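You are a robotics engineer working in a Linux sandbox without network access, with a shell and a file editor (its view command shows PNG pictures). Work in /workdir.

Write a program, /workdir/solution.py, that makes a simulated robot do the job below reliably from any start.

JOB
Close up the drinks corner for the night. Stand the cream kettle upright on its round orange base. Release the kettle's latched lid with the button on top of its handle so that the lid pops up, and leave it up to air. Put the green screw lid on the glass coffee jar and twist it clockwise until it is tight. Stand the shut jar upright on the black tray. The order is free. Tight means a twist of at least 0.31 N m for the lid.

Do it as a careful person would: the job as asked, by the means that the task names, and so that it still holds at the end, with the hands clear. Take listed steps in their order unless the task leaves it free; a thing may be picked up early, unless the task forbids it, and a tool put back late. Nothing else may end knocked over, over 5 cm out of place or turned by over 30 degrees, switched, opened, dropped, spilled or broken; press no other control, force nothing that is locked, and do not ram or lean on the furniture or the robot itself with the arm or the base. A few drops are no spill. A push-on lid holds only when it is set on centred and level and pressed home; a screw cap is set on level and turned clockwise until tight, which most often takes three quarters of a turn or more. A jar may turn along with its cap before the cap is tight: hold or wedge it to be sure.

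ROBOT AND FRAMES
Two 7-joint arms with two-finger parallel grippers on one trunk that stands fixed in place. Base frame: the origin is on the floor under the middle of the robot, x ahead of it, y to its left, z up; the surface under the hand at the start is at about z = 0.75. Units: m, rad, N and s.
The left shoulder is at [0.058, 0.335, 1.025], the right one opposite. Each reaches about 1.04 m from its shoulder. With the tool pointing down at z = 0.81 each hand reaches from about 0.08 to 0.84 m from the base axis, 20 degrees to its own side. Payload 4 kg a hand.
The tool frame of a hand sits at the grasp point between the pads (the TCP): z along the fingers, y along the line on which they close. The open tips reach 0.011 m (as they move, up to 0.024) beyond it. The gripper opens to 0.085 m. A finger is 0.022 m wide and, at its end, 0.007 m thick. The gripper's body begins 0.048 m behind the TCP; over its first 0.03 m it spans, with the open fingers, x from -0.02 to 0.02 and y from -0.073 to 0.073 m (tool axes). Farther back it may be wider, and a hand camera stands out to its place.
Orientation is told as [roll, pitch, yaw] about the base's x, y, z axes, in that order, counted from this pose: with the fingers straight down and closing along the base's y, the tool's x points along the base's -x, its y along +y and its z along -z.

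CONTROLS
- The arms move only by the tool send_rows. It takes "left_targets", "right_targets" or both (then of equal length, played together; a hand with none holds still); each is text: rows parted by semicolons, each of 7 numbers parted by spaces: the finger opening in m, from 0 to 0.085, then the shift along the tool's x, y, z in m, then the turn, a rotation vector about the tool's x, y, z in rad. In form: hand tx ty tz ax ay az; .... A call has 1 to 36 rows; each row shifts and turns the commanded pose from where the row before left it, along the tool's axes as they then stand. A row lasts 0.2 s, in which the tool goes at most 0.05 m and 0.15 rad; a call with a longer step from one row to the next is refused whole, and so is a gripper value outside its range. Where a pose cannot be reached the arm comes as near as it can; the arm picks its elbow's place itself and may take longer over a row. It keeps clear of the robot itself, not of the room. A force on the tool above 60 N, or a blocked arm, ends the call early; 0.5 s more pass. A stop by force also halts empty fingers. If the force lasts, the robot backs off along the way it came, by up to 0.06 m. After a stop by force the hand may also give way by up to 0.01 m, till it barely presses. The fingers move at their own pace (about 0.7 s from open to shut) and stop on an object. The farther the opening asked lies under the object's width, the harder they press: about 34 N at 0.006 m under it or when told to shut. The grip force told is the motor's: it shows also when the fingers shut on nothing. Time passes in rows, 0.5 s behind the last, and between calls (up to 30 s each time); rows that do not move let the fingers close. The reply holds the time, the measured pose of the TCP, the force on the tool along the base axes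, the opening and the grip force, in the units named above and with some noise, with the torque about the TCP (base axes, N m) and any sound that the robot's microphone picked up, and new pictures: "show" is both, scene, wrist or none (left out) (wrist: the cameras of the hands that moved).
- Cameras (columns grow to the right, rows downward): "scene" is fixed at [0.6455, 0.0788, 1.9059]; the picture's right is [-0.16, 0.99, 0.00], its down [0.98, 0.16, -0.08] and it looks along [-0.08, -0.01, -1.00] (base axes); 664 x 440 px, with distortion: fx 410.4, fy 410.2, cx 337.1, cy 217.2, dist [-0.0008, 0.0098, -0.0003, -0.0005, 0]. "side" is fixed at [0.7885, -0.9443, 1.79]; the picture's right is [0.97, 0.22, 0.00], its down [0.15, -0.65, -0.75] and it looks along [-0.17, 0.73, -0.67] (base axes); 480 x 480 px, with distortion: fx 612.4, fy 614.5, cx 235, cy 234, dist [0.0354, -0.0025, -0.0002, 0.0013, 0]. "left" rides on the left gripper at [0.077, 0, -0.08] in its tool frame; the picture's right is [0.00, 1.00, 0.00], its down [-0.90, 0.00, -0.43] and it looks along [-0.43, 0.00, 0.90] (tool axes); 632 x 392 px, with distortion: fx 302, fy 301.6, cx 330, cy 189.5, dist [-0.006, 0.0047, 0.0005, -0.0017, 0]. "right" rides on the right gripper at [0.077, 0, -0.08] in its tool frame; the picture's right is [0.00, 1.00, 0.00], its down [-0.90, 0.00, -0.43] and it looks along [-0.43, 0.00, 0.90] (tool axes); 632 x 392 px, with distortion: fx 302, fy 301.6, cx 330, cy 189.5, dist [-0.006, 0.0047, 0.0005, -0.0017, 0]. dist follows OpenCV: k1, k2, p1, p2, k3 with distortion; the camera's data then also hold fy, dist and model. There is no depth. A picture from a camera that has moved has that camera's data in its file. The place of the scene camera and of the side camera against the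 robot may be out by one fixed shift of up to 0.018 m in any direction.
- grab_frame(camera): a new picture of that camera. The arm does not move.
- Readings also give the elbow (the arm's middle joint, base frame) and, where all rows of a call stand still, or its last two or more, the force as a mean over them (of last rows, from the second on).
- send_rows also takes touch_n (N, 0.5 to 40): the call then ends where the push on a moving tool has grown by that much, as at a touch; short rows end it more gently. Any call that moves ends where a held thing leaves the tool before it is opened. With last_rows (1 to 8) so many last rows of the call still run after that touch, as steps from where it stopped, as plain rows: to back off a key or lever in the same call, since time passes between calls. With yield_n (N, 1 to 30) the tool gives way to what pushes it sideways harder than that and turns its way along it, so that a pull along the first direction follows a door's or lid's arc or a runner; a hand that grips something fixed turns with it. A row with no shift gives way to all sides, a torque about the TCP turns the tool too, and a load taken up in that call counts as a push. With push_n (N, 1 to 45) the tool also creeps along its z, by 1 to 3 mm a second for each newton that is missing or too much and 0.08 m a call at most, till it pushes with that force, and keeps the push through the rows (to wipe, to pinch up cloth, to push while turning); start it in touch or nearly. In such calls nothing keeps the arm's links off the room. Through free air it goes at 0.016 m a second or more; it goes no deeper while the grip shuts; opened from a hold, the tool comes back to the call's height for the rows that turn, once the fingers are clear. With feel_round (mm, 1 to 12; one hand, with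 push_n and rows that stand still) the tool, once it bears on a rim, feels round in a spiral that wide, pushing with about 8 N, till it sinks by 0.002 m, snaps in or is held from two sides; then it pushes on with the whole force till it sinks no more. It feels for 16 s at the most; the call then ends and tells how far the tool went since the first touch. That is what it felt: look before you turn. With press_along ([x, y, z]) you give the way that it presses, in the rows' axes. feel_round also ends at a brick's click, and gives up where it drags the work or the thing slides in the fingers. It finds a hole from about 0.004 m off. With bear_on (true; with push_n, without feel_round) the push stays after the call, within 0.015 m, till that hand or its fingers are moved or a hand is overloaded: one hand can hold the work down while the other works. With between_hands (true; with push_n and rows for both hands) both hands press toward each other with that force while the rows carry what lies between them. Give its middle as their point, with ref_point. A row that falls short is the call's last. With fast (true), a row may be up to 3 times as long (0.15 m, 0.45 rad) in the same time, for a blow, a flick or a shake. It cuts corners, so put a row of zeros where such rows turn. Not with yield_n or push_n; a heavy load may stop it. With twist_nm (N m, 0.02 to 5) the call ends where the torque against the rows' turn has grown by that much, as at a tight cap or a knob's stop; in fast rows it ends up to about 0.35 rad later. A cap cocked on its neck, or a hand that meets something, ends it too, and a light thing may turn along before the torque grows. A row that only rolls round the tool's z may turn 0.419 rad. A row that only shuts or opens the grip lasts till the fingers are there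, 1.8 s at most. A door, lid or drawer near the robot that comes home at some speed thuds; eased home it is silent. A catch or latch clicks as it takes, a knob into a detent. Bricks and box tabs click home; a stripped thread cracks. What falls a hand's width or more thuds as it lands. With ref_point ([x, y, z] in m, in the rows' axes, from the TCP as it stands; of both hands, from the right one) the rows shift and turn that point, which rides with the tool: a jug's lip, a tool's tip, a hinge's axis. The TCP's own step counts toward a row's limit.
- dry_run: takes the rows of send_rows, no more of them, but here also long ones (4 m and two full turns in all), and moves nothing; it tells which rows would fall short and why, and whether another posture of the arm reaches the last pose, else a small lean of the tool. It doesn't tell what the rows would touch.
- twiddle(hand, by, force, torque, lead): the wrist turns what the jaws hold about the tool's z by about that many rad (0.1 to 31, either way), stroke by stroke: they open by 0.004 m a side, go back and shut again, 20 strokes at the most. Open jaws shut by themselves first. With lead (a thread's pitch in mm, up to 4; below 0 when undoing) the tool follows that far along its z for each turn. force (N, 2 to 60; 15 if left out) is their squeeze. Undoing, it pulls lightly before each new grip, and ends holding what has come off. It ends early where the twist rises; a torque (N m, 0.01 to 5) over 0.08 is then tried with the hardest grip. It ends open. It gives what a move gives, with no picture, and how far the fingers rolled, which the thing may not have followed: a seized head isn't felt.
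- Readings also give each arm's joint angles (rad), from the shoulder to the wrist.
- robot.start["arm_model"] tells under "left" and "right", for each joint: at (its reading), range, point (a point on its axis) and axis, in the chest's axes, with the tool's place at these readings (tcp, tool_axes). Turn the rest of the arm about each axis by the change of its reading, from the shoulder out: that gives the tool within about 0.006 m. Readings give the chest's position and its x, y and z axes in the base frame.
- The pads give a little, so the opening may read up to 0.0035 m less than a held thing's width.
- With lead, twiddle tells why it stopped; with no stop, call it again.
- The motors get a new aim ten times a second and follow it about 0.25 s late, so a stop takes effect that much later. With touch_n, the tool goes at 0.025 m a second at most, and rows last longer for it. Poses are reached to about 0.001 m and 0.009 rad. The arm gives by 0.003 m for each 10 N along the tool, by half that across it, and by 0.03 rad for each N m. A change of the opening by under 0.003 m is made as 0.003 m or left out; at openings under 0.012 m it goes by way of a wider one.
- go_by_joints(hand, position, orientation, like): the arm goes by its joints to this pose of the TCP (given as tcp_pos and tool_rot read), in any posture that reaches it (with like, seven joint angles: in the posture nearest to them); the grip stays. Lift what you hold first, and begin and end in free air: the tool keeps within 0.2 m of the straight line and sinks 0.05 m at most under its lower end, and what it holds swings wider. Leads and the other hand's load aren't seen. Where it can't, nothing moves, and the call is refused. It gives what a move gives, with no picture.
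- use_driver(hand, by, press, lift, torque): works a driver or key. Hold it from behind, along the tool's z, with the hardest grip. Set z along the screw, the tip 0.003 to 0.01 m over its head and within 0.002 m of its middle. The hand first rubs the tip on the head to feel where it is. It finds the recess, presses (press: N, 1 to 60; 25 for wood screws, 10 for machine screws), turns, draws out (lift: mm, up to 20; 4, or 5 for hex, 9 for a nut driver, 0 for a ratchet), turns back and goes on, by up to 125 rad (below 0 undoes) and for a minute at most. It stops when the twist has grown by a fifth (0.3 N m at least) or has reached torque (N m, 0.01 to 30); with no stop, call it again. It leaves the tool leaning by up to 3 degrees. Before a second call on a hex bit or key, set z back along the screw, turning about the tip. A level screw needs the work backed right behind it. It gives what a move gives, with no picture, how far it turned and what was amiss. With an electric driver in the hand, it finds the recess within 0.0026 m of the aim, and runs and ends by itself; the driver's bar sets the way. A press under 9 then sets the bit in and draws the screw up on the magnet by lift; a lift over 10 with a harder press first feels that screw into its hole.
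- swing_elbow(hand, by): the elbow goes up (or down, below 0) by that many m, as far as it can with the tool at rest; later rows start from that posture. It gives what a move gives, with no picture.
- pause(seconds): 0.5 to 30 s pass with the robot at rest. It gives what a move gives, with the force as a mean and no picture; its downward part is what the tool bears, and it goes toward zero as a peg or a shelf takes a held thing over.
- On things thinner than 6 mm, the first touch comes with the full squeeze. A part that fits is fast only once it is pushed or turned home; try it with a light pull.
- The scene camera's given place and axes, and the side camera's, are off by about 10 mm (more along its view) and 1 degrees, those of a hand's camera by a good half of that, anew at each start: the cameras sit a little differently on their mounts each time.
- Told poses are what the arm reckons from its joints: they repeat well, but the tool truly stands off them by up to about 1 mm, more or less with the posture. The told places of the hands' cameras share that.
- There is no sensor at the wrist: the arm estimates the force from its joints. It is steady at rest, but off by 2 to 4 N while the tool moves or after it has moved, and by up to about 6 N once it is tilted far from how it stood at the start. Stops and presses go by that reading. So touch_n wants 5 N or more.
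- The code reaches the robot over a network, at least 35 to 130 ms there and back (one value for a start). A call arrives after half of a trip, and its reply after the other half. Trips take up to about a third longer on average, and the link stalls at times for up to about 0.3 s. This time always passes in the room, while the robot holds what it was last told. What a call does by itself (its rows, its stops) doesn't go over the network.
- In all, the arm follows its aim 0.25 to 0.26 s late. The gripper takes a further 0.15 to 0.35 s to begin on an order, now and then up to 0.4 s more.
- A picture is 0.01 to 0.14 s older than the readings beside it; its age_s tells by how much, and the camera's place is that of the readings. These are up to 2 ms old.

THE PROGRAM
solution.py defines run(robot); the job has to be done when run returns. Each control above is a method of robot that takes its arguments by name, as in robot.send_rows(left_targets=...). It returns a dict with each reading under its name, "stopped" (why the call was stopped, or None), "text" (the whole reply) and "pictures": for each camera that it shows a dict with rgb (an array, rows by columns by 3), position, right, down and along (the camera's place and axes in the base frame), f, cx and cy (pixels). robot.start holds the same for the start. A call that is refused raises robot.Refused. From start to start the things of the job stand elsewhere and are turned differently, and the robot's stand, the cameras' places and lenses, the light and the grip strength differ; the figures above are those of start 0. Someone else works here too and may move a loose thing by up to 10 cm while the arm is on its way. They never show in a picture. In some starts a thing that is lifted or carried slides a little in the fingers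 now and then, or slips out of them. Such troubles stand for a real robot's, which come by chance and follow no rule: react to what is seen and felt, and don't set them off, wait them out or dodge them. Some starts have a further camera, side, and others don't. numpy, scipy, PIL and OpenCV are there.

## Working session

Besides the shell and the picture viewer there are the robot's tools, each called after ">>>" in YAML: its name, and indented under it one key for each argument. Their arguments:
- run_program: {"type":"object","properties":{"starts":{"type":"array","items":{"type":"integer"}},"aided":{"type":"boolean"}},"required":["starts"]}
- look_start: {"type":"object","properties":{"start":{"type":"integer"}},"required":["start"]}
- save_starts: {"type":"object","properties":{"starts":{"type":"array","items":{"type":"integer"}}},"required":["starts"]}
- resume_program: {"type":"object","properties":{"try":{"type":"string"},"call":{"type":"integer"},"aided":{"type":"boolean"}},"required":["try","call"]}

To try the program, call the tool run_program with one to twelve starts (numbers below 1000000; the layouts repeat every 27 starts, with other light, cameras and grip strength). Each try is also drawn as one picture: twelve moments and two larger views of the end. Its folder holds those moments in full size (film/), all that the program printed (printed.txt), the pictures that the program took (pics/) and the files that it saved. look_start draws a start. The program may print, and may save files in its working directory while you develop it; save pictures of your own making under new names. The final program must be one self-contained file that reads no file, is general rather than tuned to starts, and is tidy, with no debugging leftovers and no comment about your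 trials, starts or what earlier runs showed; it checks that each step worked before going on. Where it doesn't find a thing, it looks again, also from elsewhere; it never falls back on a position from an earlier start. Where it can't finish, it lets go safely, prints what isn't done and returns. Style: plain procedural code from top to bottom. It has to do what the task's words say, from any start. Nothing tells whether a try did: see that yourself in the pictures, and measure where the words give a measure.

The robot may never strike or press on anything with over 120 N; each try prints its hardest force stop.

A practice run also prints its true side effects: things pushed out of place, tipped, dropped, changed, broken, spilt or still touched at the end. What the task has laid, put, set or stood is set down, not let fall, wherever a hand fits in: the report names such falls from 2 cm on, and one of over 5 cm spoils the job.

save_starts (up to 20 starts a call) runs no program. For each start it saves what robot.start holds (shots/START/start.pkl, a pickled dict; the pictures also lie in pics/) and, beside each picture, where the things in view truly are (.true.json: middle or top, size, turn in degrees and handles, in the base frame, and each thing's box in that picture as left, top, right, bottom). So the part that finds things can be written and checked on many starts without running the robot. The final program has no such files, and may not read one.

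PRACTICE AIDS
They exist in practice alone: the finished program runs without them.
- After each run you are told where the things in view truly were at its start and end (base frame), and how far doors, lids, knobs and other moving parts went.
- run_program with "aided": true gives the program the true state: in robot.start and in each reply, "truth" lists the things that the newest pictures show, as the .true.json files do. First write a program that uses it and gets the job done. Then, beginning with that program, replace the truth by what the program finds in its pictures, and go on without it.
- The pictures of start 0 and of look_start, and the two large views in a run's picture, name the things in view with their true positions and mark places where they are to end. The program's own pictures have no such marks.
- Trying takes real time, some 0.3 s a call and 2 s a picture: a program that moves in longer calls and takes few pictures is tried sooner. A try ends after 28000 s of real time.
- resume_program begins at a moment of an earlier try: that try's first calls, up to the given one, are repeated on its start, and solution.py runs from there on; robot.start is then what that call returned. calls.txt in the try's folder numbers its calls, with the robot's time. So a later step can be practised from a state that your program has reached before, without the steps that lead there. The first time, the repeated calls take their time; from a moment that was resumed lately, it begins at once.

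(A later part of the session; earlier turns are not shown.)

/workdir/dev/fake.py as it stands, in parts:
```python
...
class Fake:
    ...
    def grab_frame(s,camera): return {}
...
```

```bash
cd /workdir && cat dev/src/d2_look.py dev/src/e_jar.py
```

```text
# ---------------------------------------------------------------- looking

# Height of the spot to look at, distance, and angle of the line of sight from the fingers.
VIEWS = {"lid": (LID_HEIGHT, 0.26, 0.28), "jar": (JAR_HEIGHT, 0.26, 0.19), "tray": (0.0, 0.5, 0.28),
         "base": (BASE_HEIGHT, 0.3, 0.28), "kettle": (KETTLE_HEIGHT, 0.27, 0.28)}
# Spots and headings from which the views together cover the table within reach.
SURVEY = [(0.40, 0.15, 0.0), (0.50, -0.08, -1.3), (0.52, 0.22, -1.3), (0.55, 0.08, -0.3), (0.68, 0.18, 0.0), (0.88, 0.28, 0.0)]
CLEAR = 0.38                        # the agreement at which a thing counts as seen


def picture(hand="left"):
    job.view = view_of(job.robot.grab_frame(camera=hand)["pictures"][hand], job.mount * (hand == "left"))
    return job.view


def rings(middle, radii):
    """Points on level circles round a middle, and the logarithms of their colours in the latest picture."""
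    points = middle + np.array([[radius * along(a) for a in np.arange(0, 6.25, 0.1)] for radius in radii])
    return points, sample(job.view.colours, pixels(job.view, points))


def shape_of(name):
    return "shut jar" if name == "jar" and job.capped else name


def view_pose(spot, heading, tilt, distance, angle=0.28):
    """The pose from which the hand's camera sees a spot clear of the fingers."""
    R = aim(heading, tilt)
    return spot - R @ (CAMERA + distance * np.array([-np.sin(angle), 0, np.cos(angle)])), R


def go_to_look(pose):
    try:
        travel("left", pose, [route for route in routes("left", [pose], job.opening["left"]) if route[0] < 1.0])
    except Setback:
        return False
    return True


def look_at(spot, heading, distance, angle=0.28):
    """Bring the left camera over a spot, as nearly straight above it as the arm manages; tell whether it got there."""
    return any(go_to_look(view_pose(spot, heading + off, np.degrees(angle) + lean, distance, angle))
               for lean in (0, 12, 24, 36) for off in (0.0, 0.5, -0.5))


def survey():
    """Views of the whole table, each time from somewhat other places."""
    job.surveys += 1
    shifts = job.random.normal(size=(len(SURVEY), 3)) * [0.04, 0.04, 0.3] * (job.surveys > 1)
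    return [picture() for x, y, heading in SURVEY + shifts if look_at(np.array([x, y, TABLE]), heading, 0.5)]


def guesses(name):
    """Where to look for a thing, and from how far round: where it was, and then wherever a new survey suggests."""
    yield job.places[name], 0.0
    yield job.places[name], 0.9
    for place in candidates(shape_of(name), survey()):
        yield place, 0.0


def locate(name, heading=None, depth=0.0):
    """Find a thing and measure its place from straight above."""
    shape, (height, distance, angle) = shape_of(name), VIEWS[name]
    for guess, off in guesses(name):
        for _ in range(3):
            if not look_at(guess[:3] + height * UP, off + (bearing("left", guess) / 2 if heading is None else heading), distance, angle):
                break
            views = [picture()]
            place, score = search(shape, views, guess, 0.12, depth)
            if score < CLEAR and (near := search(shape, views, guess, 0.024, depth))[1] >= CLEAR:
                place, score = near
            if score >= CLEAR:
                job.places[name] = place
            if apart(place, guess) < 0.025 and score >= CLEAR:
                return place
            if apart(place, guess) < 0.025 or score < CLEAR / 2:
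                break
            guess = np.r_[place[:2], guess[2], place[3]]
    raise Setback(f"the {name} is nowhere to be seen")


def glance(name):
    """Take one more look at a thing that the other arm may be hiding; if so, it keeps the place last measured."""
    known, (height, distance, angle) = job.places[name], VIEWS[name]
    if look_at(known[:3] + height * UP, bearing("left", known) / 2, distance, angle):
        place, score = search(name, [picture()], known, 0.12)
        if score >= CLEAR:
            job.places[name] = place
    return job.places[name]


def confirm(name):
    """Make sure, from where the hand is, that a thing still stands where it was measured."""
    known = job.places[name]
    place, score = fit(shape_of(name), [picture()], known, [0.025, 0.025, 0, 0.25 * (name == "kettle")])
    if score < CLEAR / 2 or apart(place, known) > 0.01 or abs(place[3] - known[3]) > 0.13:
        raise Setback(f"the {name} is no longer where it was")


def calibrate():
    """Learn how the left camera sits on its mount: along its view from the lid's size, the rest by looking from all round."""
    job.mount = np.zeros(6)
    job.mount[2] = locate("lid", depth=0.04)[2] - TABLE
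    job.places["lid"][2] = TABLE
    locate("jar")
    lid, views, lids = locate("lid"), [], []
    for heading, tilt, distance, angle in ((-70, 16, 0.27, 0.28), (-30, 8, 0.18, 0.4), (0, 10, 0.38, 0.1), (20, 40, 0.3, 0.28),
                                           (70, 8, 0.18, 0.4), (90, 11, 0.3, 0.19), (110, 16, 0.27, 0.28)):
        if go_to_look(view_pose(lid[:3] + LID_HEIGHT * UP, np.radians(heading), tilt, distance, angle)):
            view = picture()
            place, score = search("lid", [view], lid, 0.024)
            if score >= CLEAR:
                views.append(view)
                lids.append(place)
    error, misfit = mount_error(views, lids) if len(views) >= 4 else (None, np.inf)
    if misfit > 3:
        raise Setback("the looks at the lid do not agree")
    job.mount = job.mount + error


def take_stock():
    """Find all five things; one that is not found here is looked for again when its turn comes."""
    views = survey()
    if not views:
        raise Setback("the camera can't be brought over the table")
    for name in VIEWS:
        job.places[name], _ = search(name, views, candidates(name, views)[0], 0.016)


# ---------------------------------------------------------------- things in the hand

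def hold(hand, name):
    """Note how a thing sits in the fingers that have just closed on it."""
    job.holds[hand] = SimpleNamespace(name=name, place=job.places[name], pose=pose_of(hand), trail=[], look=None, slid=np.zeros(3))


def borne(hand):
    """The place of the held thing, had it not slid in the fingers."""
    held, (p, R) = job.holds[hand], pose_of(hand)
    turn = turn_of(R @ held.pose[1].T)[2]
    return np.r_[p + spin(turn * UP) @ (held.place[:3] - held.pose[0]), held.place[3] + turn]


def check_grip(hand, strict=True):
    """Make sure that the hand still has its thing and, if strict, that this sits in the fingers as it should."""
    name, width = job.holds[hand].name, job.now[hand + "_grip_width"]
    if is_slack(hand) or width < 0.008:
        job.places[name] = np.r_[borne(hand)[:2], TABLE, borne(hand)[3]]
        if name != "kettle":        # a finger stays in the kettle's handle, even with the grip lost
            job.holds[hand] = None
        raise Setback(f"the {name} is not between the fingers")
    if strict and not WIDTHS[name][0] < width < WIDTHS[name][1]:
        raise Setback(f"the {name} sits askew in the fingers")


def sunk(hand):
    """How far the held thing has sunk in the fingers since the first picture of it in this grip."""
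    held, R, expected, views = job.holds[hand], pose_of(hand)[1], borne(hand), [picture(hand)]
    if held.name == "kettle":
        shifts = grid(np.zeros(4), [0.016, 0, 0.02, 0], 0.0005).reshape(-1, 4)
        places = expected + np.c_[shifts[:, :3] @ spin(-expected[3] * UP) + held.slid[2] * UP, shifts[:, 3]]
        scores = agreement(SHAPES["button"], views, places, 0.0005)
        place, score = places[scores.argmax()], scores.max()
    else:
        place, score = fit(shape_of(held.name), views, expected, [0.015, 0.015, 0.027, 0], 0.003)
    seen = R.T @ (place - expected)[:3]
    if score >= CLEAR:
        held.look = seen if held.look is None else held.look
        held.slid = R @ (seen - held.look)
    return -held.slid[2]


def trimmed(hand, pose, strict=True):
    """The pose that makes up for how the held thing has sunk in the fingers or, by spreading them, tipped."""
    check_grip(hand, strict)
    p, R = shifted(pose, rise=sunk(hand))
    if job.holds[hand].name == "kettle":
        if strict and p[2] - pose[0][2] > 0.014:
            raise Setback("the kettle has slid down to the bend of its handle")
        tipped = (job.now[hand + "_grip_width"] - HANDLE_WIDTH + 0.001) / HANDLE_LEVER
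        R = R @ spin(-np.sign(R[2, 1]) * tipped * UP)
    return p, R


# ---------------------------------------------------------------- the jar

STROKE = np.radians(95)
LID_GRIP = 0.002                    # the TCP over the top of the held lid


def jar_grip(jar, heading):
    return shifted((jar[:3] + 0.055 * UP, aim(heading, 73)), back=0.006)


def jar_load(grip_pose, jar):
    return SimpleNamespace(weight=2.5, radius=JAR_RADIUS + 0.005, middle=grip_pose[1].T @ (jar[:3] + 0.055 * UP - grip_pose[0]))


def jar_approach(jar, heading):
    grip_pose = jar_grip(jar, heading)
    before = grip_pose[0] - 0.075 * along(heading), grip_pose[1]
    return [shifted(before, rise=0.09), shifted(before, rise=0.045), before, grip_pose]


def strokes(jar, heading):
    """Poses of the left hand on the lid, narrow side to the right hand, through one clockwise stroke."""
    return [(jar[:3] + (SHUT_HEIGHT + LID_GRIP) * UP, aim(heading + a)) for a in np.linspace(STROKE, -STROKE, 7) / 2]


def tray_ways(jar, heading, tray):
    """Choices (penalty, poses) for carrying the held jar over the rim to the tray's floor and letting go."""
    lifted = jar[:3] + (TRAY_RIM + 0.016) * UP
    choices = []
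    for off in (0, 0.06, -0.06):
        spot = tray[:3] + off * along(tray[3])
        for final in (heading, *np.radians([60, 85, 110])):
            down = jar_grip(spot + TRAY_FLOOR * UP, final)
            for detour in (0.0, 0.1):
                poses = through(jar_grip(lifted, heading), jar_grip(lifted - detour * along(heading), heading),
                                jar_grip(np.r_[spot[:2], lifted[2]], final))
                choices.append((0.3 * abs(final - heading) + 8 * abs(off) + 3 * detour, poses + [down, shifted(down, 0.06)]))
    return choices


def lid_approach(lid, **conditions):
    top = lid[:3] + (LID_HEIGHT + LID_GRIP) * UP
    choices = [(0.2 * abs(heading - 1.5), [(top + rise * UP, aim(heading)) for rise in (0.15, 0.11, 0.07, 0.0)])
               for heading in np.radians(np.arange(-60, 151, 30))]
    return easiest("left", choices, opening=0.075, **conditions)


def jar_plan(jar, screwing):
    """The side from which the right hand takes the jar, and routes there that leave the left hand room
    to turn the lid and, if possible, to fetch it afterwards, and that lead on to the tray."""
    rated = []
    for heading in np.radians(np.arange(-20, 131, 15)):
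        left = routes("left", strokes(jar, heading), 0.065, past=["jar"], other=REST["right"])
        for strain, way in left[:9:4] if screwing else [(0, [REST["left"]])]:
            if right := routes("right", jar_approach(jar, heading), past=["jar"], other=way[::3]):
                strain += right[0][0] + 0.2 * abs(heading - bearing("right", jar))
                strain += screwing and not lid_approach(job.places["lid"], other=right[0][1][-1])
                rated.append((strain, heading, way[::3], right))
    rated.sort(key=lambda choice: choice[0])
    for _, heading, left, right in rated:
        for _, onward in sorted(tray_ways(jar, heading, job.places["tray"]), key=lambda choice: choice[0]):
            whole = routes("right", jar_approach(jar, heading) + onward, past=["jar"], other=REST["left"])
            if found := [route for route in whole if clearance("right", route[1][3], OPEN, None, ["jar"], left) > 0]:
                return heading, found
    if not rated or not screwing:
        raise Setback("the jar stands where the hands can't work on it")
    return rated[0][1], rated[0][3]


def take_jar(screwing):
    """Close the right hand round the jar, watched by the left camera; return the hand's heading."""
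    locate("tray")
    if screwing and not job.capped:
        locate("lid")
    jar = locate("jar")
    heading, found = jar_plan(jar, screwing)
    poses = jar_approach(jar, heading)
    if screwing and not job.capped and not lid_approach(job.places["lid"], other=nearest_first("right", found)[0][3]):
        pick_lid()
    rest("left")
    grip("right", OPEN)
    way = travel("right", poses[0], found)
    go_on("right", way[1:3], poses[1:3])
    if apart(locate("jar", heading), jar) > 0.015:
        raise Setback("the jar is no longer where it was")
    reach("right", jar_grip(job.places["jar"], heading), step=0.01, touch_n=15)
    grip("right", 0.0)
    hold("right", "jar")
    check_grip("right")
    return heading


def pick_lid():
    poses = lid_approach(locate("lid"))
    if poses is None:
        raise Setback("the lid lies out of reach")
    grip("left", 0.075)
    approach("left", poses, opening=0.075)
    reach("left", poses[2])
    confirm("lid")
    reach("left", poses[3], step=0.01, touch_n=15)
    grip("left", 0.0)
    hold("left", "lid")
    check_grip("left")
    sunk("left")
    reach("left", poses[0])
    check_grip("left")


def set_lid_on(start):
    """Lower the lid over the jar's neck; where it lands on the rim, feel round till it drops on."""
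    def is_on():
        return pose_of("left")[0][2] - sunk("left") < start[0][2] + 0.009

    for offset in [np.zeros(3)] + [0.005 * along(a) for a in np.arange(5) * 0.8 * np.pi]:
        check_grip("left")
        sunk("left")
        slid = job.holds["left"].slid
        on = start[0] + offset - slid * (np.abs(slid) > 0.002), start[1]
        reach("left", shifted(on, rise=0.033))
        slide("left", shifted(on, rise=-0.012), step=0.004, touch_n=7)
        if not is_on():
            send("left", np.zeros((3, 6)), push_n=8, feel_round=5)
            job.aimed["left"] = pose_of("left")
        if is_on():
            job.holds["left"], job.capped = None, True
            return
        reach("left", shifted(job.aimed["left"], rise=0.011))
    raise Setback("the lid did not go over the neck")


def twist_on_lid():
    """The clockwise torque on the lid: the mean of what the turning hand and the holding hand feel."""
    return (job.now["left_moment"][2] - job.now["right_moment"][2]) / 2


def screw_tight(heading):
    """Turn stroke by stroke, the last of the way in short steps that never turn back; return the twist reached."""
    axis = np.r_[job.aimed["left"][0][:2], job.places["jar"][2] + SHUT_HEIGHT + LID_GRIP]
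    end = aim(heading - STROKE / 2)
    for _ in range(12):
        idle, twists = twist_on_lid(), []
        slide("left", (job.aimed["left"][0], end), turn=0.06, push_n=6, twist_nm=0.25)
        while True:
            twists.append(twist_on_lid() - idle)
            left_over = turn_of(job.aimed["left"][1] @ end.T)[2]
            if twists[-1] >= TIGHT or (len(twists) >= 7 and min(twists[-7:]) > 0.35):
                return max(twists)
            if left_over < (0.04 if twists[-1] < 0.2 else -0.35):
                break
            reach("left", (job.aimed["left"][0], spin(-0.045 * UP) @ job.aimed["left"][1]), turn=0.023)
        check_grip("right")
        grip("left", 0.064)
        reach("left", (axis, aim(heading + STROKE / 2)), turn=0.14)
        if not WIDTHS["lid"][0] < grip("left", 0.0) < WIDTHS["lid"][1]:
            raise Setback("the fingers did not close on the lid")
    raise Setback("the lid turns without getting tight")


def close_jar():
    heading = take_jar(screwing=True)
    if job.capped:
        grip("left", 0.07)
    elif not job.holds["left"]:
        pick_lid()
    poses = strokes(job.places["jar"], heading)
    approach("left", [shifted(poses[0], rise=0.06), shifted(poses[0], rise=0.03), *poses], opening=0.065, past=["jar"])
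    if job.capped:
        reach("left", poses[0], step=0.01, touch_n=15)
        grip("left", 0.0)
    else:
        set_lid_on(poses[0])
    twist = screw_tight(heading)
    grip("left", 0.075)
    withdraw("left", 0.09)
    print(f"The lid is screwed on with {twist:.2f} N m.")


def jar_to_tray():
    if not job.holds["right"]:
        take_jar(screwing=False)
    jar, grip_pose = job.places["jar"], job.aimed["right"]
    heading = np.arctan2(grip_pose[1][1, 2], grip_pose[1][0, 2])
    tray = glance("tray")
    rest("left")
    conditions = dict(opening=2 * JAR_RADIUS, load=jar_load(grip_pose, jar), past=["jar"])
    poses = easiest("right", tray_ways(jar, heading, tray), **conditions)
    if poses is None:
        raise Setback("the right arm finds no way to the tray")
    sunk("right")
    reach("right", poses[0], step=0.01)
    carry("right", poses[:-2], poses[-2:], **conditions)
    touched = slide("right", shifted(trimmed("right", poses[-2]), rise=-0.015), step=0.004, touch_n=7)
    check_grip("right")
    if not touched or borne("right")[2] - sunk("right") > TABLE + TRAY_FLOOR + 0.008:
        raise Setback("the jar did not come down on the tray's floor")
    job.places["jar"], job.holds["right"] = np.r_[borne("right")[:2], TABLE + TRAY_FLOOR, 0], None
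    grip("right", OPEN)
    withdraw("right", 0.06)
    rest("right")
    jar, tray = locate("jar"), locate("tray")
    if (np.abs((jar - tray)[:3] @ spin(tray[3] * UP))[:2] > TRAY_HALF - JAR_RADIUS).any():
        raise Setback("the jar stands beside the tray")
```

```bash
cd /workdir && cat dev/src/f_kettle.py dev/src/g_run.py dev/src/z_log.py
```

```text
# ---------------------------------------------------------------- the kettle

# The fingers take the handle's upright bar from the side, one through the loop. The hand is rolled so that
# the inner finger bears high on the bar and the outer one low: that lever keeps the full kettle level.
HANDLE_TILT, HANDLE_ROLL = 68, np.radians(36)
HANDLE_WIDTH = (BAR_THICK + PAD_WIDTH * np.sin(HANDLE_ROLL)) / np.cos(HANDLE_ROLL)
HANDLE_LEVER = PAD_WIDTH + HANDLE_WIDTH * np.tan(HANDLE_ROLL)      # the fingers' spread for each radian of roll
CARRY = TABLE + BASE_HEIGHT + PLUG_HEIGHT + 0.015
PULL_LIMIT = 0.04                   # how far the base may be drawn toward the robot


def on_tips(spot, R):
    """The pose in which the lowest corner of the shut fingers is at a spot."""
    return spot - R @ [-PAD_WIDTH / 2, 0, 0.0245], R


def handle_grip(kettle, side):
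    R = aim(kettle[3] + side * np.pi / 2, HANDLE_TILT) @ spin(side * HANDLE_ROLL * UP)
    return shifted((kettle[:3] + BAR * along(kettle[3]) + 0.079 * UP, R), back=0.006)


def handle_approach(kettle, side):
    grip_pose = handle_grip(kettle, side)
    return [shifted(grip_pose, 0.07, 0.09), shifted(grip_pose, 0.07, 0.045), shifted(grip_pose, 0.07), grip_pose]


def kettle_conditions(side):
    p, R = handle_grip(np.zeros(4), side)
    load = SimpleNamespace(weight=KETTLE_WEIGHT, radius=KETTLE_RADIUS, middle=R.T @ (0.06 * UP - p))
    return dict(opening=HANDLE_WIDTH, load=load, past=["kettle"])


def carry_poses(kettle, goal, side):
    """Lift, turn on the spot, go in a bow that keeps the handle from the things beside it, and lower."""
    begin = wrap(kettle[3] + side * np.pi / 2) - side * np.pi / 2
    places = [np.r_[kettle[:2], CARRY, a] for a in np.linspace(begin, goal[3], int(abs(goal[3] - begin) / 0.2) + 2)]
    way = goal[:2] - kettle[:2]
    bow = np.array([0.3 * way[0], min(way[1], 0.1)])
    for t in np.linspace(0, 1, int(np.linalg.norm(way) / 0.045) + 2)[1:]:
        places.append(np.r_[kettle[:2] + 2 * t * (1 - t) * bow + t * t * way, CARRY, goal[3]])
    return [handle_grip(place, side) for place in places + [goal]]


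def seat_choices(base, side, most):
    """The least pull on the base that lets the shoulder bear the kettle there, and the places it then has."""
    for pull in np.arange(0, most + 0.001, 0.01):
        spot = base[:3] - pull * along(bearing("left", base)) + BASE_HEIGHT * UP
        headings = bearing("left", base) + np.radians(np.arange(-20, 21, 8) + (40 if side < 0 else -4))
        goals = [np.r_[spot, heading - side * np.pi / 2] for heading in headings]
        rated = [(found[0][0], i) for i, goal in enumerate(goals)
                 if (found := routes("left", [handle_grip(goal, side)], **kettle_conditions(side)))]
        if rated:
            return pull, [goals[i] for _, i in sorted(rated)]
    return None, []


def carry_plan(kettle, seats):
    """The easiest (strain, side, pull, goal) for carrying the kettle from a place; None if there is none."""
    plans = []
    for side, (pull, goals) in seats.items():
        if goals and routes("left", handle_approach(kettle, side), **kettle_conditions(side)):
            for goal in goals[:3]:
                poses = handle_approach(kettle, side) + carry_poses(kettle, goal, side)
                if found := routes("left", poses, **kettle_conditions(side)):
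                    plans.append((found[0][0] + 60 * pull, side, pull, goal))
                    break
    return min(plans, key=lambda plan: plan[0], default=None)


def turn_kettle(kettle, seats):
    """Pinch the handle from behind and slide the kettle round on the table to where it can be lifted."""
    def pinch(place, tilt, roll):
        return place[:3] + BAR * along(place[3]) + (0.122 - 0.0005 * tilt) * UP, aim(place[3] + np.pi, tilt) @ spin(roll * UP)

    moves = [(pull, np.radians(angle)) for pull in (0, 0.06, 0.12, 0.18, -0.06, -0.12) for angle in range(-180, 181, 20)]
    for pull, angle in sorted(moves, key=lambda move: max(10 * move[0], -25 * move[0]) + abs(move[1]))[1:]:
        goal = kettle + np.r_[-pull * along(bearing("left", kettle) if pull > 0 else 0.0), angle]
        plan = carry_plan(goal, seats)
        if not plan or plan[0] - 60 * plan[2] > 1.5:
            continue
        places = [kettle + t * (goal - kettle) for t in np.linspace(0, 1, int(max(abs(pull) / 0.03, abs(angle) / 0.15)) + 2)]
        choices = [(0.01 * abs(tilt - 30), [shifted(pinch(kettle, tilt, roll), 0.07, rise) for rise in (0.04, 0)]
                    + [pinch(place, tilt, roll) for place in places])
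                   for tilt, roll in ((45, 0), (25, 0), (0, 0), (0, np.pi), (-20, np.pi))]
        if poses := easiest("left", choices, opening=0.05, past=["kettle"]):
            break
    else:
        raise Setback("the kettle stands where it can't be taken")
    grip("left", 0.05)
    approach("left", poses, opening=0.05, past=["kettle"])
    confirm("kettle")
    reach("left", poses[1])
    reach("left", poses[2], step=0.01, touch_n=15)
    if grip("left", 0.0) < 0.012:
        raise Setback("the fingers missed the handle")
    for pose in poses[3:]:
        reach("left", pose, step=0.008, turn=0.04)
    job.places["kettle"] = goal
    grip("left", 0.05)
    withdraw("left")


def pull_base(base, pull):
    """Draw the base a little toward the shoulder by its centre plug."""
    toward = -pull * along(bearing("left", base))

    def pinch(place, R):
        return place[:3] + (BASE_HEIGHT + 0.0015) * UP - R @ [-PAD_WIDTH / 2, 0, 0.0232], R

    choices = []
    for tilt in (38, 45, 55):
        for off in (0.0, -0.25, 0.25, -0.5, 0.5):
            p, R = pinch(base, aim(bearing("left", base) + off, tilt))
            choices.append((0.5 * abs(off) + 0.02 * abs(tilt - 45), [(p + rise * UP, R) for rise in (0.16, 0.11, 0.06, 0.0)] + [(p + toward, R)]))
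    poses = easiest("left", choices, opening=0.055)
    if poses is None:
        raise Setback("the base lies out of reach")
    grip("left", 0.055)
    go_on("left", approach("left", poses, opening=0.055)[1:3], poses[1:3])
    confirm("base")
    p, R = poses[3]
    reach("left", (p + 0.015 * UP, R))
    slide("left", (p, R), step=0.004, touch_n=8)
    if grip("left", 0.0) > 0.01:
        reach("left", (job.aimed["left"][0] + toward, R), step=0.004)
        job.places["base"] = base + np.r_[toward, 0]
    grip("left", 0.055)
    reach("left", shifted(job.aimed["left"], rise=0.17))


def cord_on(base):
    """The innermost point of a grey cord that the picture from above shows on the base's top; None if that is bare."""
    points, colours = rings(base[:3] + (BASE_HEIGHT + 0.003) * UP, np.arange(0.028, KETTLE_RADIUS, 0.002))
    colours = colours - np.median(colours, (0, 1))
    covered = (colours[..., 0] < -0.2) & (colours @ [1, 0, -1] < -0.4)
    if covered.sum() < 15:
        return None
    return points[covered][:5].mean(0)


def sweep_base(base, cord):
    """Push the cord outward off the base with the shut fingertips, held as steep as the arm's reach allows."""
    outward = unit((cord - base[:3]) * [1, 1, 0])
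    begin, end = (base[:3] + radius * outward + BASE_HEIGHT * UP for radius in (apart(cord, base) - 0.013, BASE_RADIUS + 0.012))
    choices = []
    for tilt in (10, 18, 26, 34, 42):
        for off in (0.0, -0.5, 0.5):
            R = aim(bearing("left", base) + off, tilt)
            choices.append((0.04 * tilt + 0.3 * abs(off), [on_tips(spot, R) for spot in (begin + 0.14 * UP, begin + 0.07 * UP, begin, end)]))
    poses = easiest("left", choices, opening=0.0)
    if poses is None:
        raise Setback("the cord on the base is out of reach")
    grip("left", 0.0)
    go_on("left", approach("left", poses, opening=0.0)[1:2], poses[1:2])
    confirm("base")
    reach("left", shifted(poses[2], rise=0.007))
    lower("left", 0.018, lag=0.0015)
    rise = pose_of("left")[0][2] - poses[2][0][2] + 0.0015
    reach("left", shifted(poses[2], rise=rise))
    slide("left", shifted(poses[3], rise=rise), step=0.004, touch_n=15)
    reach("left", shifted(job.aimed["left"], rise=0.17))


def take_kettle(kettle, side, onward):
    """Close the left hand on the handle and lift the kettle to the first of the onward poses."""
    poses = handle_approach(kettle, side)
    grip("left", OPEN)
    way = approach("left", poses + onward, **kettle_conditions(side))
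    confirm("kettle")
    go_on("left", way[1:3], poses[1:3])
    grip("left", HANDLE_WIDTH + 0.009)
    reach("left", shifted(poses[3], 0.045), step=0.01)
    slide("left", poses[3], step=0.005, touch_n=12)
    if apart(pose_of("left")[0], poses[3][0]) > 0.007:
        raise Setback("the fingers did not get round the handle")
    grip("left", HANDLE_WIDTH - 0.0025)
    hold("left", "kettle")
    sunk("left")
    idle = job.now["left_wrist_force"][2]
    reach("left", onward[0], step=0.005)
    if idle - job.now["left_wrist_force"][2] < KETTLE_WEIGHT / 3:
        raise Setback("the kettle did not come up with the hand")


def seat_kettle(seat):
    """Lower the kettle onto the base; where it lands on top of the plug, seek the spot where it sinks down over it."""
    turn = spin(np.arctan2(seat[1][1, 2], seat[1][0, 2]) * UP)
    offsets = grid(np.zeros(4), [0.011, 0.011, 0, 0], 0.005).reshape(-1, 4)[:, :3]
    offsets = sorted(offsets - [0.002, 0, 0], key=lambda offset: np.hypot(offset[0] + 0.004, 1.5 * offset[1]))
    for offset, tolerance in [(offset, 0.0045) for offset in offsets[:8]] + [(offset, 0.0065) for offset in offsets[:19]]:
        seated = trimmed("left", (seat[0] + turn @ offset, seat[1]))
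        above = shifted(seated, rise=PLUG_HEIGHT + 0.009)
        reach("left", above, step=0.005)
        lower("left", 0.036)
        check_grip("left", strict=False)
        height = pose_of("left")[0][2] - seated[0][2]
        if -0.008 < height < tolerance:
            return
        reach("left", above, step=0.005)
        if height < 0:
            break
    raise Setback("the kettle did not sink onto its base")


def unhook():
    """Let the kettle's whole weight down, open the fingers and draw them out of the handle."""
    lower("left", 0.012, lag=0.005)
    free = shifted(pose_of("left"), rise=-np.clip(sunk("left"), 0, 0.02))
    job.holds["left"] = None
    grip("left", job.now["left_grip_width"] + 0.009)
    slide("left", free, step=0.005)
    withdraw("left")


def find_kettle():
    """Locate the kettle; the size of its rim, against that first seen, tells whether it is on the table, base or plug."""
    kettle = locate("kettle")
    level = fit("kettle", [job.view], np.r_[kettle[:2], TABLE + 0.012, kettle[3]], [0.016, 0.016, 0.028, 0])[0][2]
    job.table_level = job.table_level or level
    rise = (level - job.table_level) * (apart(kettle, job.places["base"]) < BASE_RADIUS)
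    kettle[2] = TABLE + BASE_HEIGHT * (rise > 0.009) + PLUG_HEIGHT * (rise > 0.0245)
    job.places["kettle"], _ = fit("kettle", [job.view], kettle, [0.008, 0.008, 0, 0])
    return job.places["kettle"]


def is_seated(kettle):
    return np.isclose(kettle[2], TABLE + BASE_HEIGHT) and apart(kettle, job.places["base"]) < 0.025


def kettle_to_base():
    for turn in range(7):
        kettle = find_kettle()
        if is_seated(kettle):
            return
        base = job.places["base"] if kettle[2] > TABLE else locate("base")
        if turn < 3 and apart(kettle, base) > BASE_RADIUS + KETTLE_RADIUS and (cord := cord_on(base)) is not None:
            sweep_base(base, cord)
            continue
        job.base_home = base if job.base_home is None else job.base_home
        job.arms["left"].room = max(job.arms["left"].room, base[1] + BASE_RADIUS + 0.005)
        seats = {side: seat_choices(base, side, PULL_LIMIT - apart(base, job.base_home)) for side in (1, -1)}
        plan = carry_plan(kettle, seats)
        if plan is None:
            turn_kettle(kettle, seats)
        elif plan[2] > 0:
            pull_base(base, min(plan[2] + 0.005, PULL_LIMIT - apart(base, job.base_home)))
        else:
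            break
    else:
        raise Setback("the arm can't carry the kettle as far as its base")
    _, side, _, goal = plan
    poses = carry_poses(kettle, goal, side)
    take_kettle(kettle, side, poses)
    carry("left", poses[:-1], poses[-1:], **kettle_conditions(side))
    seat_kettle(poses[-1])
    job.places["kettle"] = goal
    unhook()
    if not is_seated(find_kettle()):
        raise Setback("the kettle stands askew on its base")


def lid_is_up(kettle):
    """Whether the picture from above shows a dark inner wall and bluish water within a rim at or near the kettle's."""
    for place in grid(kettle, [0.0125, 0.0125, 0, 0], 0.002).reshape(-1, 4):
        water, wall, rim = rings(place[:3] + 0.144 * UP, (0.03, 0.041, 0.0485))[1]
        if np.median((rim - wall)[:, 0]) + np.median((water - rim) @ [-1, 0, 1]) > 0.4:
            return True
    return False


def press_button(kettle):
    """Press the button from beside the handle, clear of the lid's swing, and back off."""
    button, choices = kettle[:3] + BUTTON * along(kettle[3]) + BUTTON_HEIGHT * UP, []
    for side in (1, -1):
        for off in (0.0, 0.35):
            for tilt in (35, 45, 55, 65):
                pose = on_tips(button, aim(kettle[3] + side * (np.pi / 2 + off), tilt))
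                choices.append((0.02 * abs(tilt - 45) + off, [shifted(pose, 0.05, 0.04), shifted(pose, rise=0.015), pose]))
    poses = easiest("left", choices, opening=0.0, past=["kettle"])
    if poses is None:
        raise Setback("the lid's button is out of reach")
    grip("left", 0.0)
    approach("left", poses, opening=0.0, past=["kettle"])
    confirm("kettle")
    reach("left", shifted(poses[2], rise=0.008), step=0.015)
    slide("left", shifted(poses[2], rise=-0.01), step=0.002, touch_n=8)
    away = poses[2][0] + 0.03 * UP + 0.02 * along(kettle[3]), poses[2][1]
    slide("left", away, step=0.01)
    slide("left", shifted(away, 0.1, 0.03))


def pop_lid():
    if not lid_is_up(kettle := locate("kettle")):
        press_button(kettle)
    job.lid_room = True
    if not lid_is_up(locate("kettle")):
        raise Setback("the kettle's lid stayed down")


# ---------------------------------------------------------------- the job

def set_up(robot):
    job.robot, job.now, job.random = robot, robot.start, np.random.default_rng(0)
    job.arms = {hand: model_arm(robot.start, hand) for hand in OTHER}
    job.aimed = {hand: pose_of(hand) for hand in OTHER}
    job.opening, job.holds = dict.fromkeys(OTHER, OPEN), dict.fromkeys(OTHER)
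    job.places, job.mount, job.surveys = {}, np.zeros(6), 0
    job.capped, job.lid_room, job.base_home, job.table_level = False, False, None, None


def retrace(hand):
    """Take the held thing back the way it came, to just over where it stood."""
    held = job.holds[hand]
    if held.trail:
        slide(hand, shifted(job.aimed[hand], rise=max(0.0, held.trail[-1][1][0][2] - job.aimed[hand][0][2])), step=0.01)
        for q, pose in held.trail[::-1]:
            by_joints(hand, q, trimmed(hand, pose, strict=False))
    over = trimmed(hand, shifted(held.pose, rise=0.015), strict=False)
    if over[0][2] < job.aimed[hand][0][2]:
        reach(hand, over, step=0.01)


def let_go(hand):
    """Set down what the hand holds, if possible where it was taken, and draw the hand back."""
    with suppress(Setback, job.robot.Refused):
        if job.holds[hand]:
            retrace(hand)
    if held := job.holds[hand]:
        lower(hand, job.aimed[hand][0][2] - held.pose[0][2] + 0.015)
        if held.name == "kettle":
            return unhook()
    job.holds[hand] = None
    grip(hand, min(OPEN, job.now[hand + "_grip_width"] + (0.02 if hand == "right" else 0.012)))
    if job.aimed[hand][0][2] < TABLE + 0.19:
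        withdraw(hand)


def clear_hands():
    """Set down what the hands hold and bring them into free air."""
    if job.holds["left"] and job.holds["left"].name == "lid":
        slide("left", shifted(job.aimed["left"], rise=max(0.0, TABLE + 0.2 - job.aimed["left"][0][2])))
    else:
        let_go("left")
    let_go("right")
    with suppress(Setback):
        rest("right")
    if job.holds["left"]:
        let_go("left")


def attempt(step):
    """Do a step, afresh after each setback; tell whether it got done."""
    for _ in range(8):
        try:
            step()
            return True
        except (Setback, job.robot.Refused) as trouble:
            print(f"Setback: {trouble}.")
            clear_hands()
    return False


def run(robot):
    set_up(robot)
    attempt(lambda: rest("right"))
    if not attempt(take_stock):
        print("Not done: the whole job.")
        return
    attempt(calibrate)
    shut = attempt(close_jar)
    done = {"screwing the lid tight on the jar": shut,
            "standing the shut jar on the tray": shut and attempt(jar_to_tray),
            "standing the kettle on its base": attempt(kettle_to_base),
            "popping the kettle's lid": attempt(pop_lid)}
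    attempt(lambda: rest("left"))
    for what, is_done in done.items():
        print(f"{'Done' if is_done else 'Not done'}: {what}.")

# ---- practice: logging only
import pickle,sys,traceback
LOG=[]; TRUTH={}; REFS=[]
def note(*a): print(*a,end=' ')
def mm(v): return str(np.round(np.array(v)*1000).astype(int).tolist()).replace(' ','')
class Tap:
    def __init__(s,r): s.r=r
    def __getattr__(s,n): return getattr(s.r,n)
    def grab_frame(s,camera):
        r=s.r.grab_frame(camera=camera)
        for t in r.get('truth',[]): TRUTH[t['name']]=t
        f=sys._getframe(2); f=f.f_back if f.f_code.co_name=='<listcomp>' else f
        pic=dict(r['pictures'][camera]); pic['rgb']=cv2.imencode('.png',pic['rgb'])[1]
        LOG.append(dict(tag=(f.f_code.co_name+' '+f.f_locals.get('name','')).strip(),cam=camera,pic=pic,truth=r.get('truth',[]),mount=job.mount,places=dict(job.places),now={k:v for k,v in job.now.items() if k not in ('pictures','truth','arm_model')}))
        return r
    def go_by_joints(s,**k):
        try: return s.r.go_by_joints(**k)
        except s.r.Refused as e: note('REF'); REFS.append((str(e),k,joints('left'),joints('right'))); pickle.dump(REFS,open('refs.pkl','wb')); raise
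_Setback=Setback
def wrapped(name,after):
    f=globals()[name]
    def g(*a,**k):
        r=f(*a,**k); after(r,*a); return r
    globals()[name]=g
wrapped('mount_error',lambda r,v,l: note('cal%d/%.1f'%(len(v),r[1])))
wrapped('survey',lambda r: note('sv%d'%len(r)))
TW=[]
def _tw(r):
    R=pose_of('left')[1]; f=sys._getframe(2)
    TW.append((round(np.degrees(np.arctan2(R[1,1],R[0,1])),1),job.now['left_moment'][2],-job.now['right_moment'][2],round(pose_of('left')[0][2],4),job.now['left_grasp_force'],job.now['right_grasp_force'],job.now['left_grip_width'],f.f_lineno,job.now['clock']))
    pickle.dump(TW,open('tw.pkl','wb'))
wrapped('twist_on_lid',_tw)
def _turned():
    d=(np.diff([t[0] for t in TW])+180)%360-180; return -d[d<20].sum()
def _kt(tag):
    if TRUTH:
        picture('left'); T=TRUTH; k=T['electric kettle']; y=np.radians(k['yaw']); b,s=(np.array(T[n]['centre']) for n in ('kettle lid button','kettle switch'))
        c=s-0.0785*along(y)-T['kettle base'].get('centre',T['kettle base'].get('top'))
        note(tag,'w%.1f'%(1000*job.now['left_grip_width']),'tilt%.1f'%np.degrees(np.array(T['kettle lid button']['axis'])@along(y)),'off',mm([c@along(y),c@along(y+np.pi/2),s[2]-0.765-(pose_of('left')[0][2]-TABLE-0.079)]))
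_lower=lower
def lower(hand,most,**k):
    if most==0.036 and not getattr(job.holds[hand],'k',0): _kt('K'); job.holds[hand].k=1
    m0=np.array(job.now[hand+'_moment']); STEPS.clear(); r=_lower(hand,most,**k)
    S=[(1000*(z-a),np.linalg.norm((m-m0)[:2])) for z,a,m in STEPS]
    if job.holds[hand] and job.holds[hand].name=='kettle': note('(%.1f/%.2f)'%S[-1])
    return r
STEPS=[]
_slide=slide
def slide(hand,*a,**k):
    r=_slide(hand,*a,**k); STEPS.append((pose_of(hand)[0][2],job.aimed[hand][0][2],np.array(job.now[hand+'_moment']))); return r
_fit=fit
def fit(name,views,guess,span,*a,**k):
    r=_fit(name,views,guess,span,*a,**k)
    if name=='kettle' and span[2]: note('z%.0f'%(1000*(r[0][2]-TABLE)))
    return r
wrapped('screw_tight',lambda r,h: note('turned%d'%_turned(),'F%.0f/%.0f'%(job.now['left_grasp_force'],job.now['right_grasp_force'])))
LAST={}
def _sunk(r,hand):
    h=job.holds[hand]
    if np.abs(h.slid-LAST.get(id(h),0)).max()>0.003: note('slid',h.name,mm(h.slid)); LAST[id(h)]=h.slid
wrapped('sunk',_sunk)
for _n in ('turn_kettle','pull_base','retrace','sweep_base'): wrapped(_n,lambda r,*a,n=_n: note(n))
wrapped('lower',lambda r,h,most: note('low%d'%round(1000*(pose_of(h)[0][2]-job.holds[h].pose[0][2]+job.holds[h].slid[2]))) if most>0.02 and job.holds[h] else None)
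_send=send
def send(hand,rows,**g):
    t=job.now['clock']; r=_send(hand,rows,**g)
    if 'feel_round' in g: note('feel%d'%(job.now['clock']-t))
    return r
_locate=locate
def locate(name,heading=None,**k):
    g=job.places[name]; n=len(LOG); p=_locate(name,heading,**k)
    if k: note('dz%.0f'%(1000*(p[2]-TABLE)))
    if apart(p,g)>0.015 or len(LOG)-n>1: note('MOVED',name,mm((p-g)[:2]),len(LOG)-n,'t%d'%job.now['clock'])
    return p
_clear=clear_hands
def clear_hands():
    print('  at t%d pic%d'%(job.now['clock'],len(LOG)),[f.name for f in traceback.extract_tb(sys.exc_info()[2])][1:],job.now.get('stopped')); job.robot.grab_frame(camera='scene'); _clear()
_run=run
def run(robot):
    try: _run(Tap(robot))
    finally: print(); pickle.dump(LOG,open('log.pkl','wb'))
```

```bash
cd /workdir && ls runs | tail -30; ls runs/045_start1104; cat runs/045_start1104/printed.txt | head -50; sed -n 195,235p runs/045_start1104/calls.txt | cut -c1-260
```

```text
043_start272
043_start283
043_start290
043_start299
043_start316
043_start323
044_start1080
044_start1082
044_start1084
044_start1086
044_start1087
044_start1089
044_start1090
044_start1095
044_start1097
044_start1098
044_start1101
044_start1102
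045_start1081
045_start1083
045_start1084
045_start1085
045_start1088
045_start1091
045_start1092
045_start1093
045_start1094
045_start1102
045_start1104
045_start1106
calls.txt
film
film.png
log.pkl
pics
printed.txt
solution.py
tw.pkl
sv6 dz10 cal7/0.8 MOVED tray [-13,78] 2 t109 feel6 turned271 F34/35 The lid is screwed on with 0.74 N m.
z-5 turn_kettle z-5 pull_base z-5 Setback: the kettle sits askew in the fingers.
  at t400 pic50 ['kettle_to_base', 'carry', 'trimmed', 'check_grip'] None
slid kettle [5,0,-11] retrace (5.2/0.34) low-7 (7.9/0.15) MOVED kettle [-90,-21] 2 t438 z-5 Setback: the kettle stands where it can't be taken.
  at t442 pic56 ['kettle_to_base', 'g', 'turn_kettle'] None
z-5 Setback: the kettle stands where it can't be taken.
  at t457 pic59 ['kettle_to_base', 'g', 'turn_kettle'] None
z-4 Setback: the kettle stands where it can't be taken.
  at t472 pic62 ['kettle_to_base', 'g', 'turn_kettle'] None
z-4 Setback: the kettle stands where it can't be taken.
  at t487 pic65 ['kettle_to_base', 'g', 'turn_kettle'] None
z-4 Setback: the kettle stands where it can't be taken.
  at t504 pic68 ['kettle_to_base', 'g', 'turn_kettle'] None
z-4 Setback: the kettle stands where it can't be taken.
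  at t520 pic71 ['kettle_to_base', 'g', 'turn_kettle'] None
z-5 Setback: the kettle stands where it can't be taken.
  at t537 pic74 ['kettle_to_base', 'g', 'turn_kettle'] None
Done: screwing the lid tight on the jar.
Done: standing the shut jar on the tray.
Not done: standing the kettle on its base.
Done: popping the kettle's lid.

195 397.7 s send_rows
196 397.9 s grab_frame
197 400.9 s send_rows
198 401.1 s grab_frame
199 401.2 s grab_frame
200 402.5 s send_rows
201 403.5 s send_rows
202 405.1 s send_rows
203 405.9 s send_rows
204 406.7 s send_rows
205 407.6 s send_rows
206 408.4 s send_rows
207 409.2 s send_rows
208 410.1 s send_rows
209 411.6 s send_rows
210 412.4 s send_rows
211 412.6 s grab_frame
212 417.1 s send_rows
213 417.9 s send_rows
214 419.7 s send_rows
215 421.2 s send_rows
216 423.5 s send_rows
217 425.4 s send_rows
218 426.3 s go_by_joints
219 431.2 s go_by_joints
220 436.1 s go_by_joints
221 436.2 s grab_frame
222 438.1 s go_by_joints
223 438.3 s grab_frame
224 440.6 s go_by_joints
225 442.5 s go_by_joints
226 442.7 s grab_frame
227 444.3 s grab_frame
228 446.5 s send_rows
229 448.4 s send_rows
230 449.2 s go_by_joints
231 451.2 s go_by_joints
232 453.2 s go_by_joints
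233 453.3 s grab_frame
234 457.4 s go_by_joints
235 457.5 s grab_frame
```

```bash
cd /workdir && cat > solution.py <<'EOF'
def run(robot):
    for cam in ("scene", "left"):
        r = robot.grab_frame(camera=cam)
        for t in r.get("truth", []):
            if "kettle" in t["name"]:
                print(cam, t["name"], t.get("centre", t.get("top")), t.get("yaw"))
    print(robot.start["left_tcp_pos"], robot.start["left_grip_width"])
EOF
```

```text
(no output)
```

>>> resume_program:
  try: "045_start1104"
  call: 217
  aided: true

```text
start 1104: the program ran to its end; ended at 426 s after 2 calls; force stops 0; side effects: none; picture: runs/046_start1104/film.png
truly, at the start (base frame, m): electric kettle middle [0.651, 0.139, 0.824], turned -86.0 degrees; kettle base top [0.975, 0.221, 0.766], turned 32.0 degrees; kettle lid middle [0.65, 0.156, 0.896], turned to 0.0 degrees (shut 0.0, open 80.0); coffee jar middle [0.434, 0.097, 0.804], turned -141.0 degrees; tea tray top [0.483, -0.165, 0.755], turned -71.0 degrees; desk light switch rocker middle [0.18, 0.484, 1.143], turned to 7.0 degrees (shut -7.0, open 7.0); lid middle [0.47, 0.2, 0.763], turned -90.0 degrees; kettle lid button middle [0.656, 0.084, 0.898], slid to -0.0 (shut 0.0, open 0.003); mobile phone middle [0.663, 0.329, 0.755], turned -84.0 degrees; leather tray middle [0.483, -0.165, 0.761], turned -71.0 degrees
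truly, at the end (base frame, m): electric kettle middle [0.541, 0.144, 0.824], turned 162.0 degrees; kettle base top [0.942, 0.226, 0.766], turned 31.0 degrees; kettle lid middle [0.556, 0.139, 0.896], turned to 0.0 degrees (shut 0.0, open 80.0); coffee jar middle [0.484, -0.166, 0.809], turned -142.0 degrees; tea tray top [0.483, -0.165, 0.755], turned -71.0 degrees; kettle lid button middle [0.487, 0.161, 0.898], slid to -0.0 (shut 0.0, open 0.003); kettle switch middle [0.482, 0.163, 0.765], turned to 0.0 degrees (shut 0.0, open 14.0); lid middle [0.484, -0.166, 0.853], turned 58.0 degrees; stoneware cup middle [0.819, 0.025, 0.785], turned 44.0 degrees; mobile phone middle [0.663, 0.329, 0.755], turned -84.0 degrees; leather tray middle [0.483, -0.165, 0.761], turned -71.0 degrees; stoneware cup middle [0.818, -0.063, 0.785], turned 111.0 degrees; teaspoon middle [0.632, -0.678, 0.757], turned -2.0 degrees; cleaning cloth middle [0.745, -0.511, 0.755], its own corners [[0.597, -0.462, 0.751], [0.733, -0.645, 0.751], [0.876, -0.57, 0.754], [0.744, -0.392, 0.773]], 66% lying open; tea bag middle [0.597, -0.76, 0.76]; stoneware cup middle [0.927, 0.029, 0.785], turned -90.0 degrees
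truly, parts that move: kettle lid turns from 0 (shut) to 80 (open) degrees: 0 at the start, 0 to 0 on the way, 0 at the end; desk light switch rocker turns from -7 (shut) to 7 (open) degrees: 7 at the start, 7 to 7 on the way, 7 at the end; kettle lid button slides from 0 (shut) to 3 (open) mm: -0 at the start, -0 to -0 on the way, -0 at the end; kettle switch turns from 0 (shut) to 14 (open) degrees: -0 at the start, -0 to -0 on the way, 0 at the end; earbud case lid turns from 0 (shut) to 100 (open) degrees: -0 at the start, -0 to -0 on the way, -0 at the end; top desk drawer slides from 0 (shut) to 360 (open) mm: 0 at the start, 0 to 0 on the way, 0 at the end; middle desk drawer slides from 0 (shut) to 360 (open) mm: 0 at the start, 0 to 0 on the way, 0 at the end
scene electric kettle [0.541, 0.144, 0.824] 162.0
scene kettle base [0.942, 0.226, 0.766] 31.0
scene kettle lid [0.556, 0.139, 0.896] None
scene kettle lid button [0.487, 0.161, 0.898] None
scene kettle switch [0.482, 0.163, 0.765] None
left electric kettle [0.541, 0.144, 0.824] 162.0
left kettle base [0.942, 0.226, 0.766] 31.0
left kettle lid [0.556, 0.139, 0.896] None
left kettle lid button [0.487, 0.161, 0.898] None
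left kettle switch [0.482, 0.163, 0.765] None
[0.5484, 0.0929, 0.9487] 0.0455
```

>>> resume_program:
  try: "045_start1104"
  call: 212
  aided: true

```text
start 1104: the program ran to its end; ended at 417 s after 2 calls; force stops 0; side effects: kettle is still touched; picture: runs/047_start1104/film.png
truly, at the start (base frame, m): electric kettle middle [0.651, 0.139, 0.824], turned -86.0 degrees; kettle base top [0.975, 0.221, 0.766], turned 32.0 degrees; kettle lid middle [0.65, 0.156, 0.896], turned to 0.0 degrees (shut 0.0, open 80.0); coffee jar middle [0.434, 0.097, 0.804], turned -141.0 degrees; tea tray top [0.483, -0.165, 0.755], turned -71.0 degrees; desk light switch rocker middle [0.18, 0.484, 1.143], turned to 7.0 degrees (shut -7.0, open 7.0); lid middle [0.47, 0.2, 0.763], turned -90.0 degrees; kettle lid button middle [0.656, 0.084, 0.898], slid to -0.0 (shut 0.0, open 0.003); mobile phone middle [0.663, 0.329, 0.755], turned -84.0 degrees; leather tray middle [0.483, -0.165, 0.761], turned -71.0 degrees
truly, at the end (base frame, m): electric kettle middle [0.629, 0.167, 0.825], turned 177.0 degrees; kettle base top [0.942, 0.226, 0.766], turned 31.0 degrees; kettle lid middle [0.643, 0.166, 0.897], turned to 0.0 degrees (shut 0.0, open 80.0); coffee jar middle [0.484, -0.166, 0.809], turned -142.0 degrees; tea tray top [0.483, -0.165, 0.755], turned -71.0 degrees; kettle lid button middle [0.571, 0.169, 0.897], slid to -0.0 (shut 0.0, open 0.003); kettle switch middle [0.568, 0.17, 0.765], turned to 0.0 degrees (shut 0.0, open 14.0); mobile phone middle [0.663, 0.329, 0.755], turned -84.0 degrees; stoneware cup middle [0.819, 0.025, 0.785], turned 44.0 degrees; lid middle [0.484, -0.166, 0.853], turned 58.0 degrees; earbud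 case lid middle [0.782, 0.396, 0.77], turned to -0.0 degrees (shut 0.0, open 100.0); leather tray middle [0.483, -0.165, 0.761], turned -71.0 degrees; earbud case middle [0.782, 0.396, 0.757], turned -66.0 degrees; stoneware cup middle [0.818, -0.063, 0.785], turned 111.0 degrees; kettle cord middle [0.897, 0.244, 0.758]; lipstick middle [0.825, 0.403, 0.755], turned -74.0 degrees
truly, parts that move: kettle lid turns from 0 (shut) to 80 (open) degrees: 0 at the start, 0 to 0 on the way, 0 at the end; desk light switch rocker turns from -7 (shut) to 7 (open) degrees: 7 at the start, 7 to 7 on the way, 7 at the end; kettle lid button slides from 0 (shut) to 3 (open) mm: -0 at the start, -0 to -0 on the way, -0 at the end; kettle switch turns from 0 (shut) to 14 (open) degrees: -0 at the start, -0 to -0 on the way, 0 at the end; earbud case lid turns from 0 (shut) to 100 (open) degrees: -0 at the start, -0 to -0 on the way, -0 at the end; top desk drawer slides from 0 (shut) to 360 (open) mm: 0 at the start, 0 to 0 on the way, 0 at the end; middle desk drawer slides from 0 (shut) to 360 (open) mm: 0 at the start, 0 to 0 on the way, 0 at the end
scene electric kettle [0.629, 0.167, 0.825] 177.0
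scene kettle base [0.942, 0.226, 0.766] 31.0
scene kettle lid [0.643, 0.166, 0.897] None
scene kettle lid button [0.571, 0.169, 0.897] None
scene kettle switch [0.568, 0.17, 0.765] None
scene kettle cord [0.897, 0.244, 0.758] None
left electric kettle [0.629, 0.167, 0.825] 177.0
left kettle base [0.942, 0.226, 0.766] 31.0
left kettle lid [0.643, 0.166, 0.897] None
left kettle lid button [0.571, 0.169, 0.897] None
left kettle switch [0.568, 0.17, 0.765] None
left kettle cord [0.897, 0.244, 0.758] None
[0.5495, 0.1583, 0.8363] 0.0468
```

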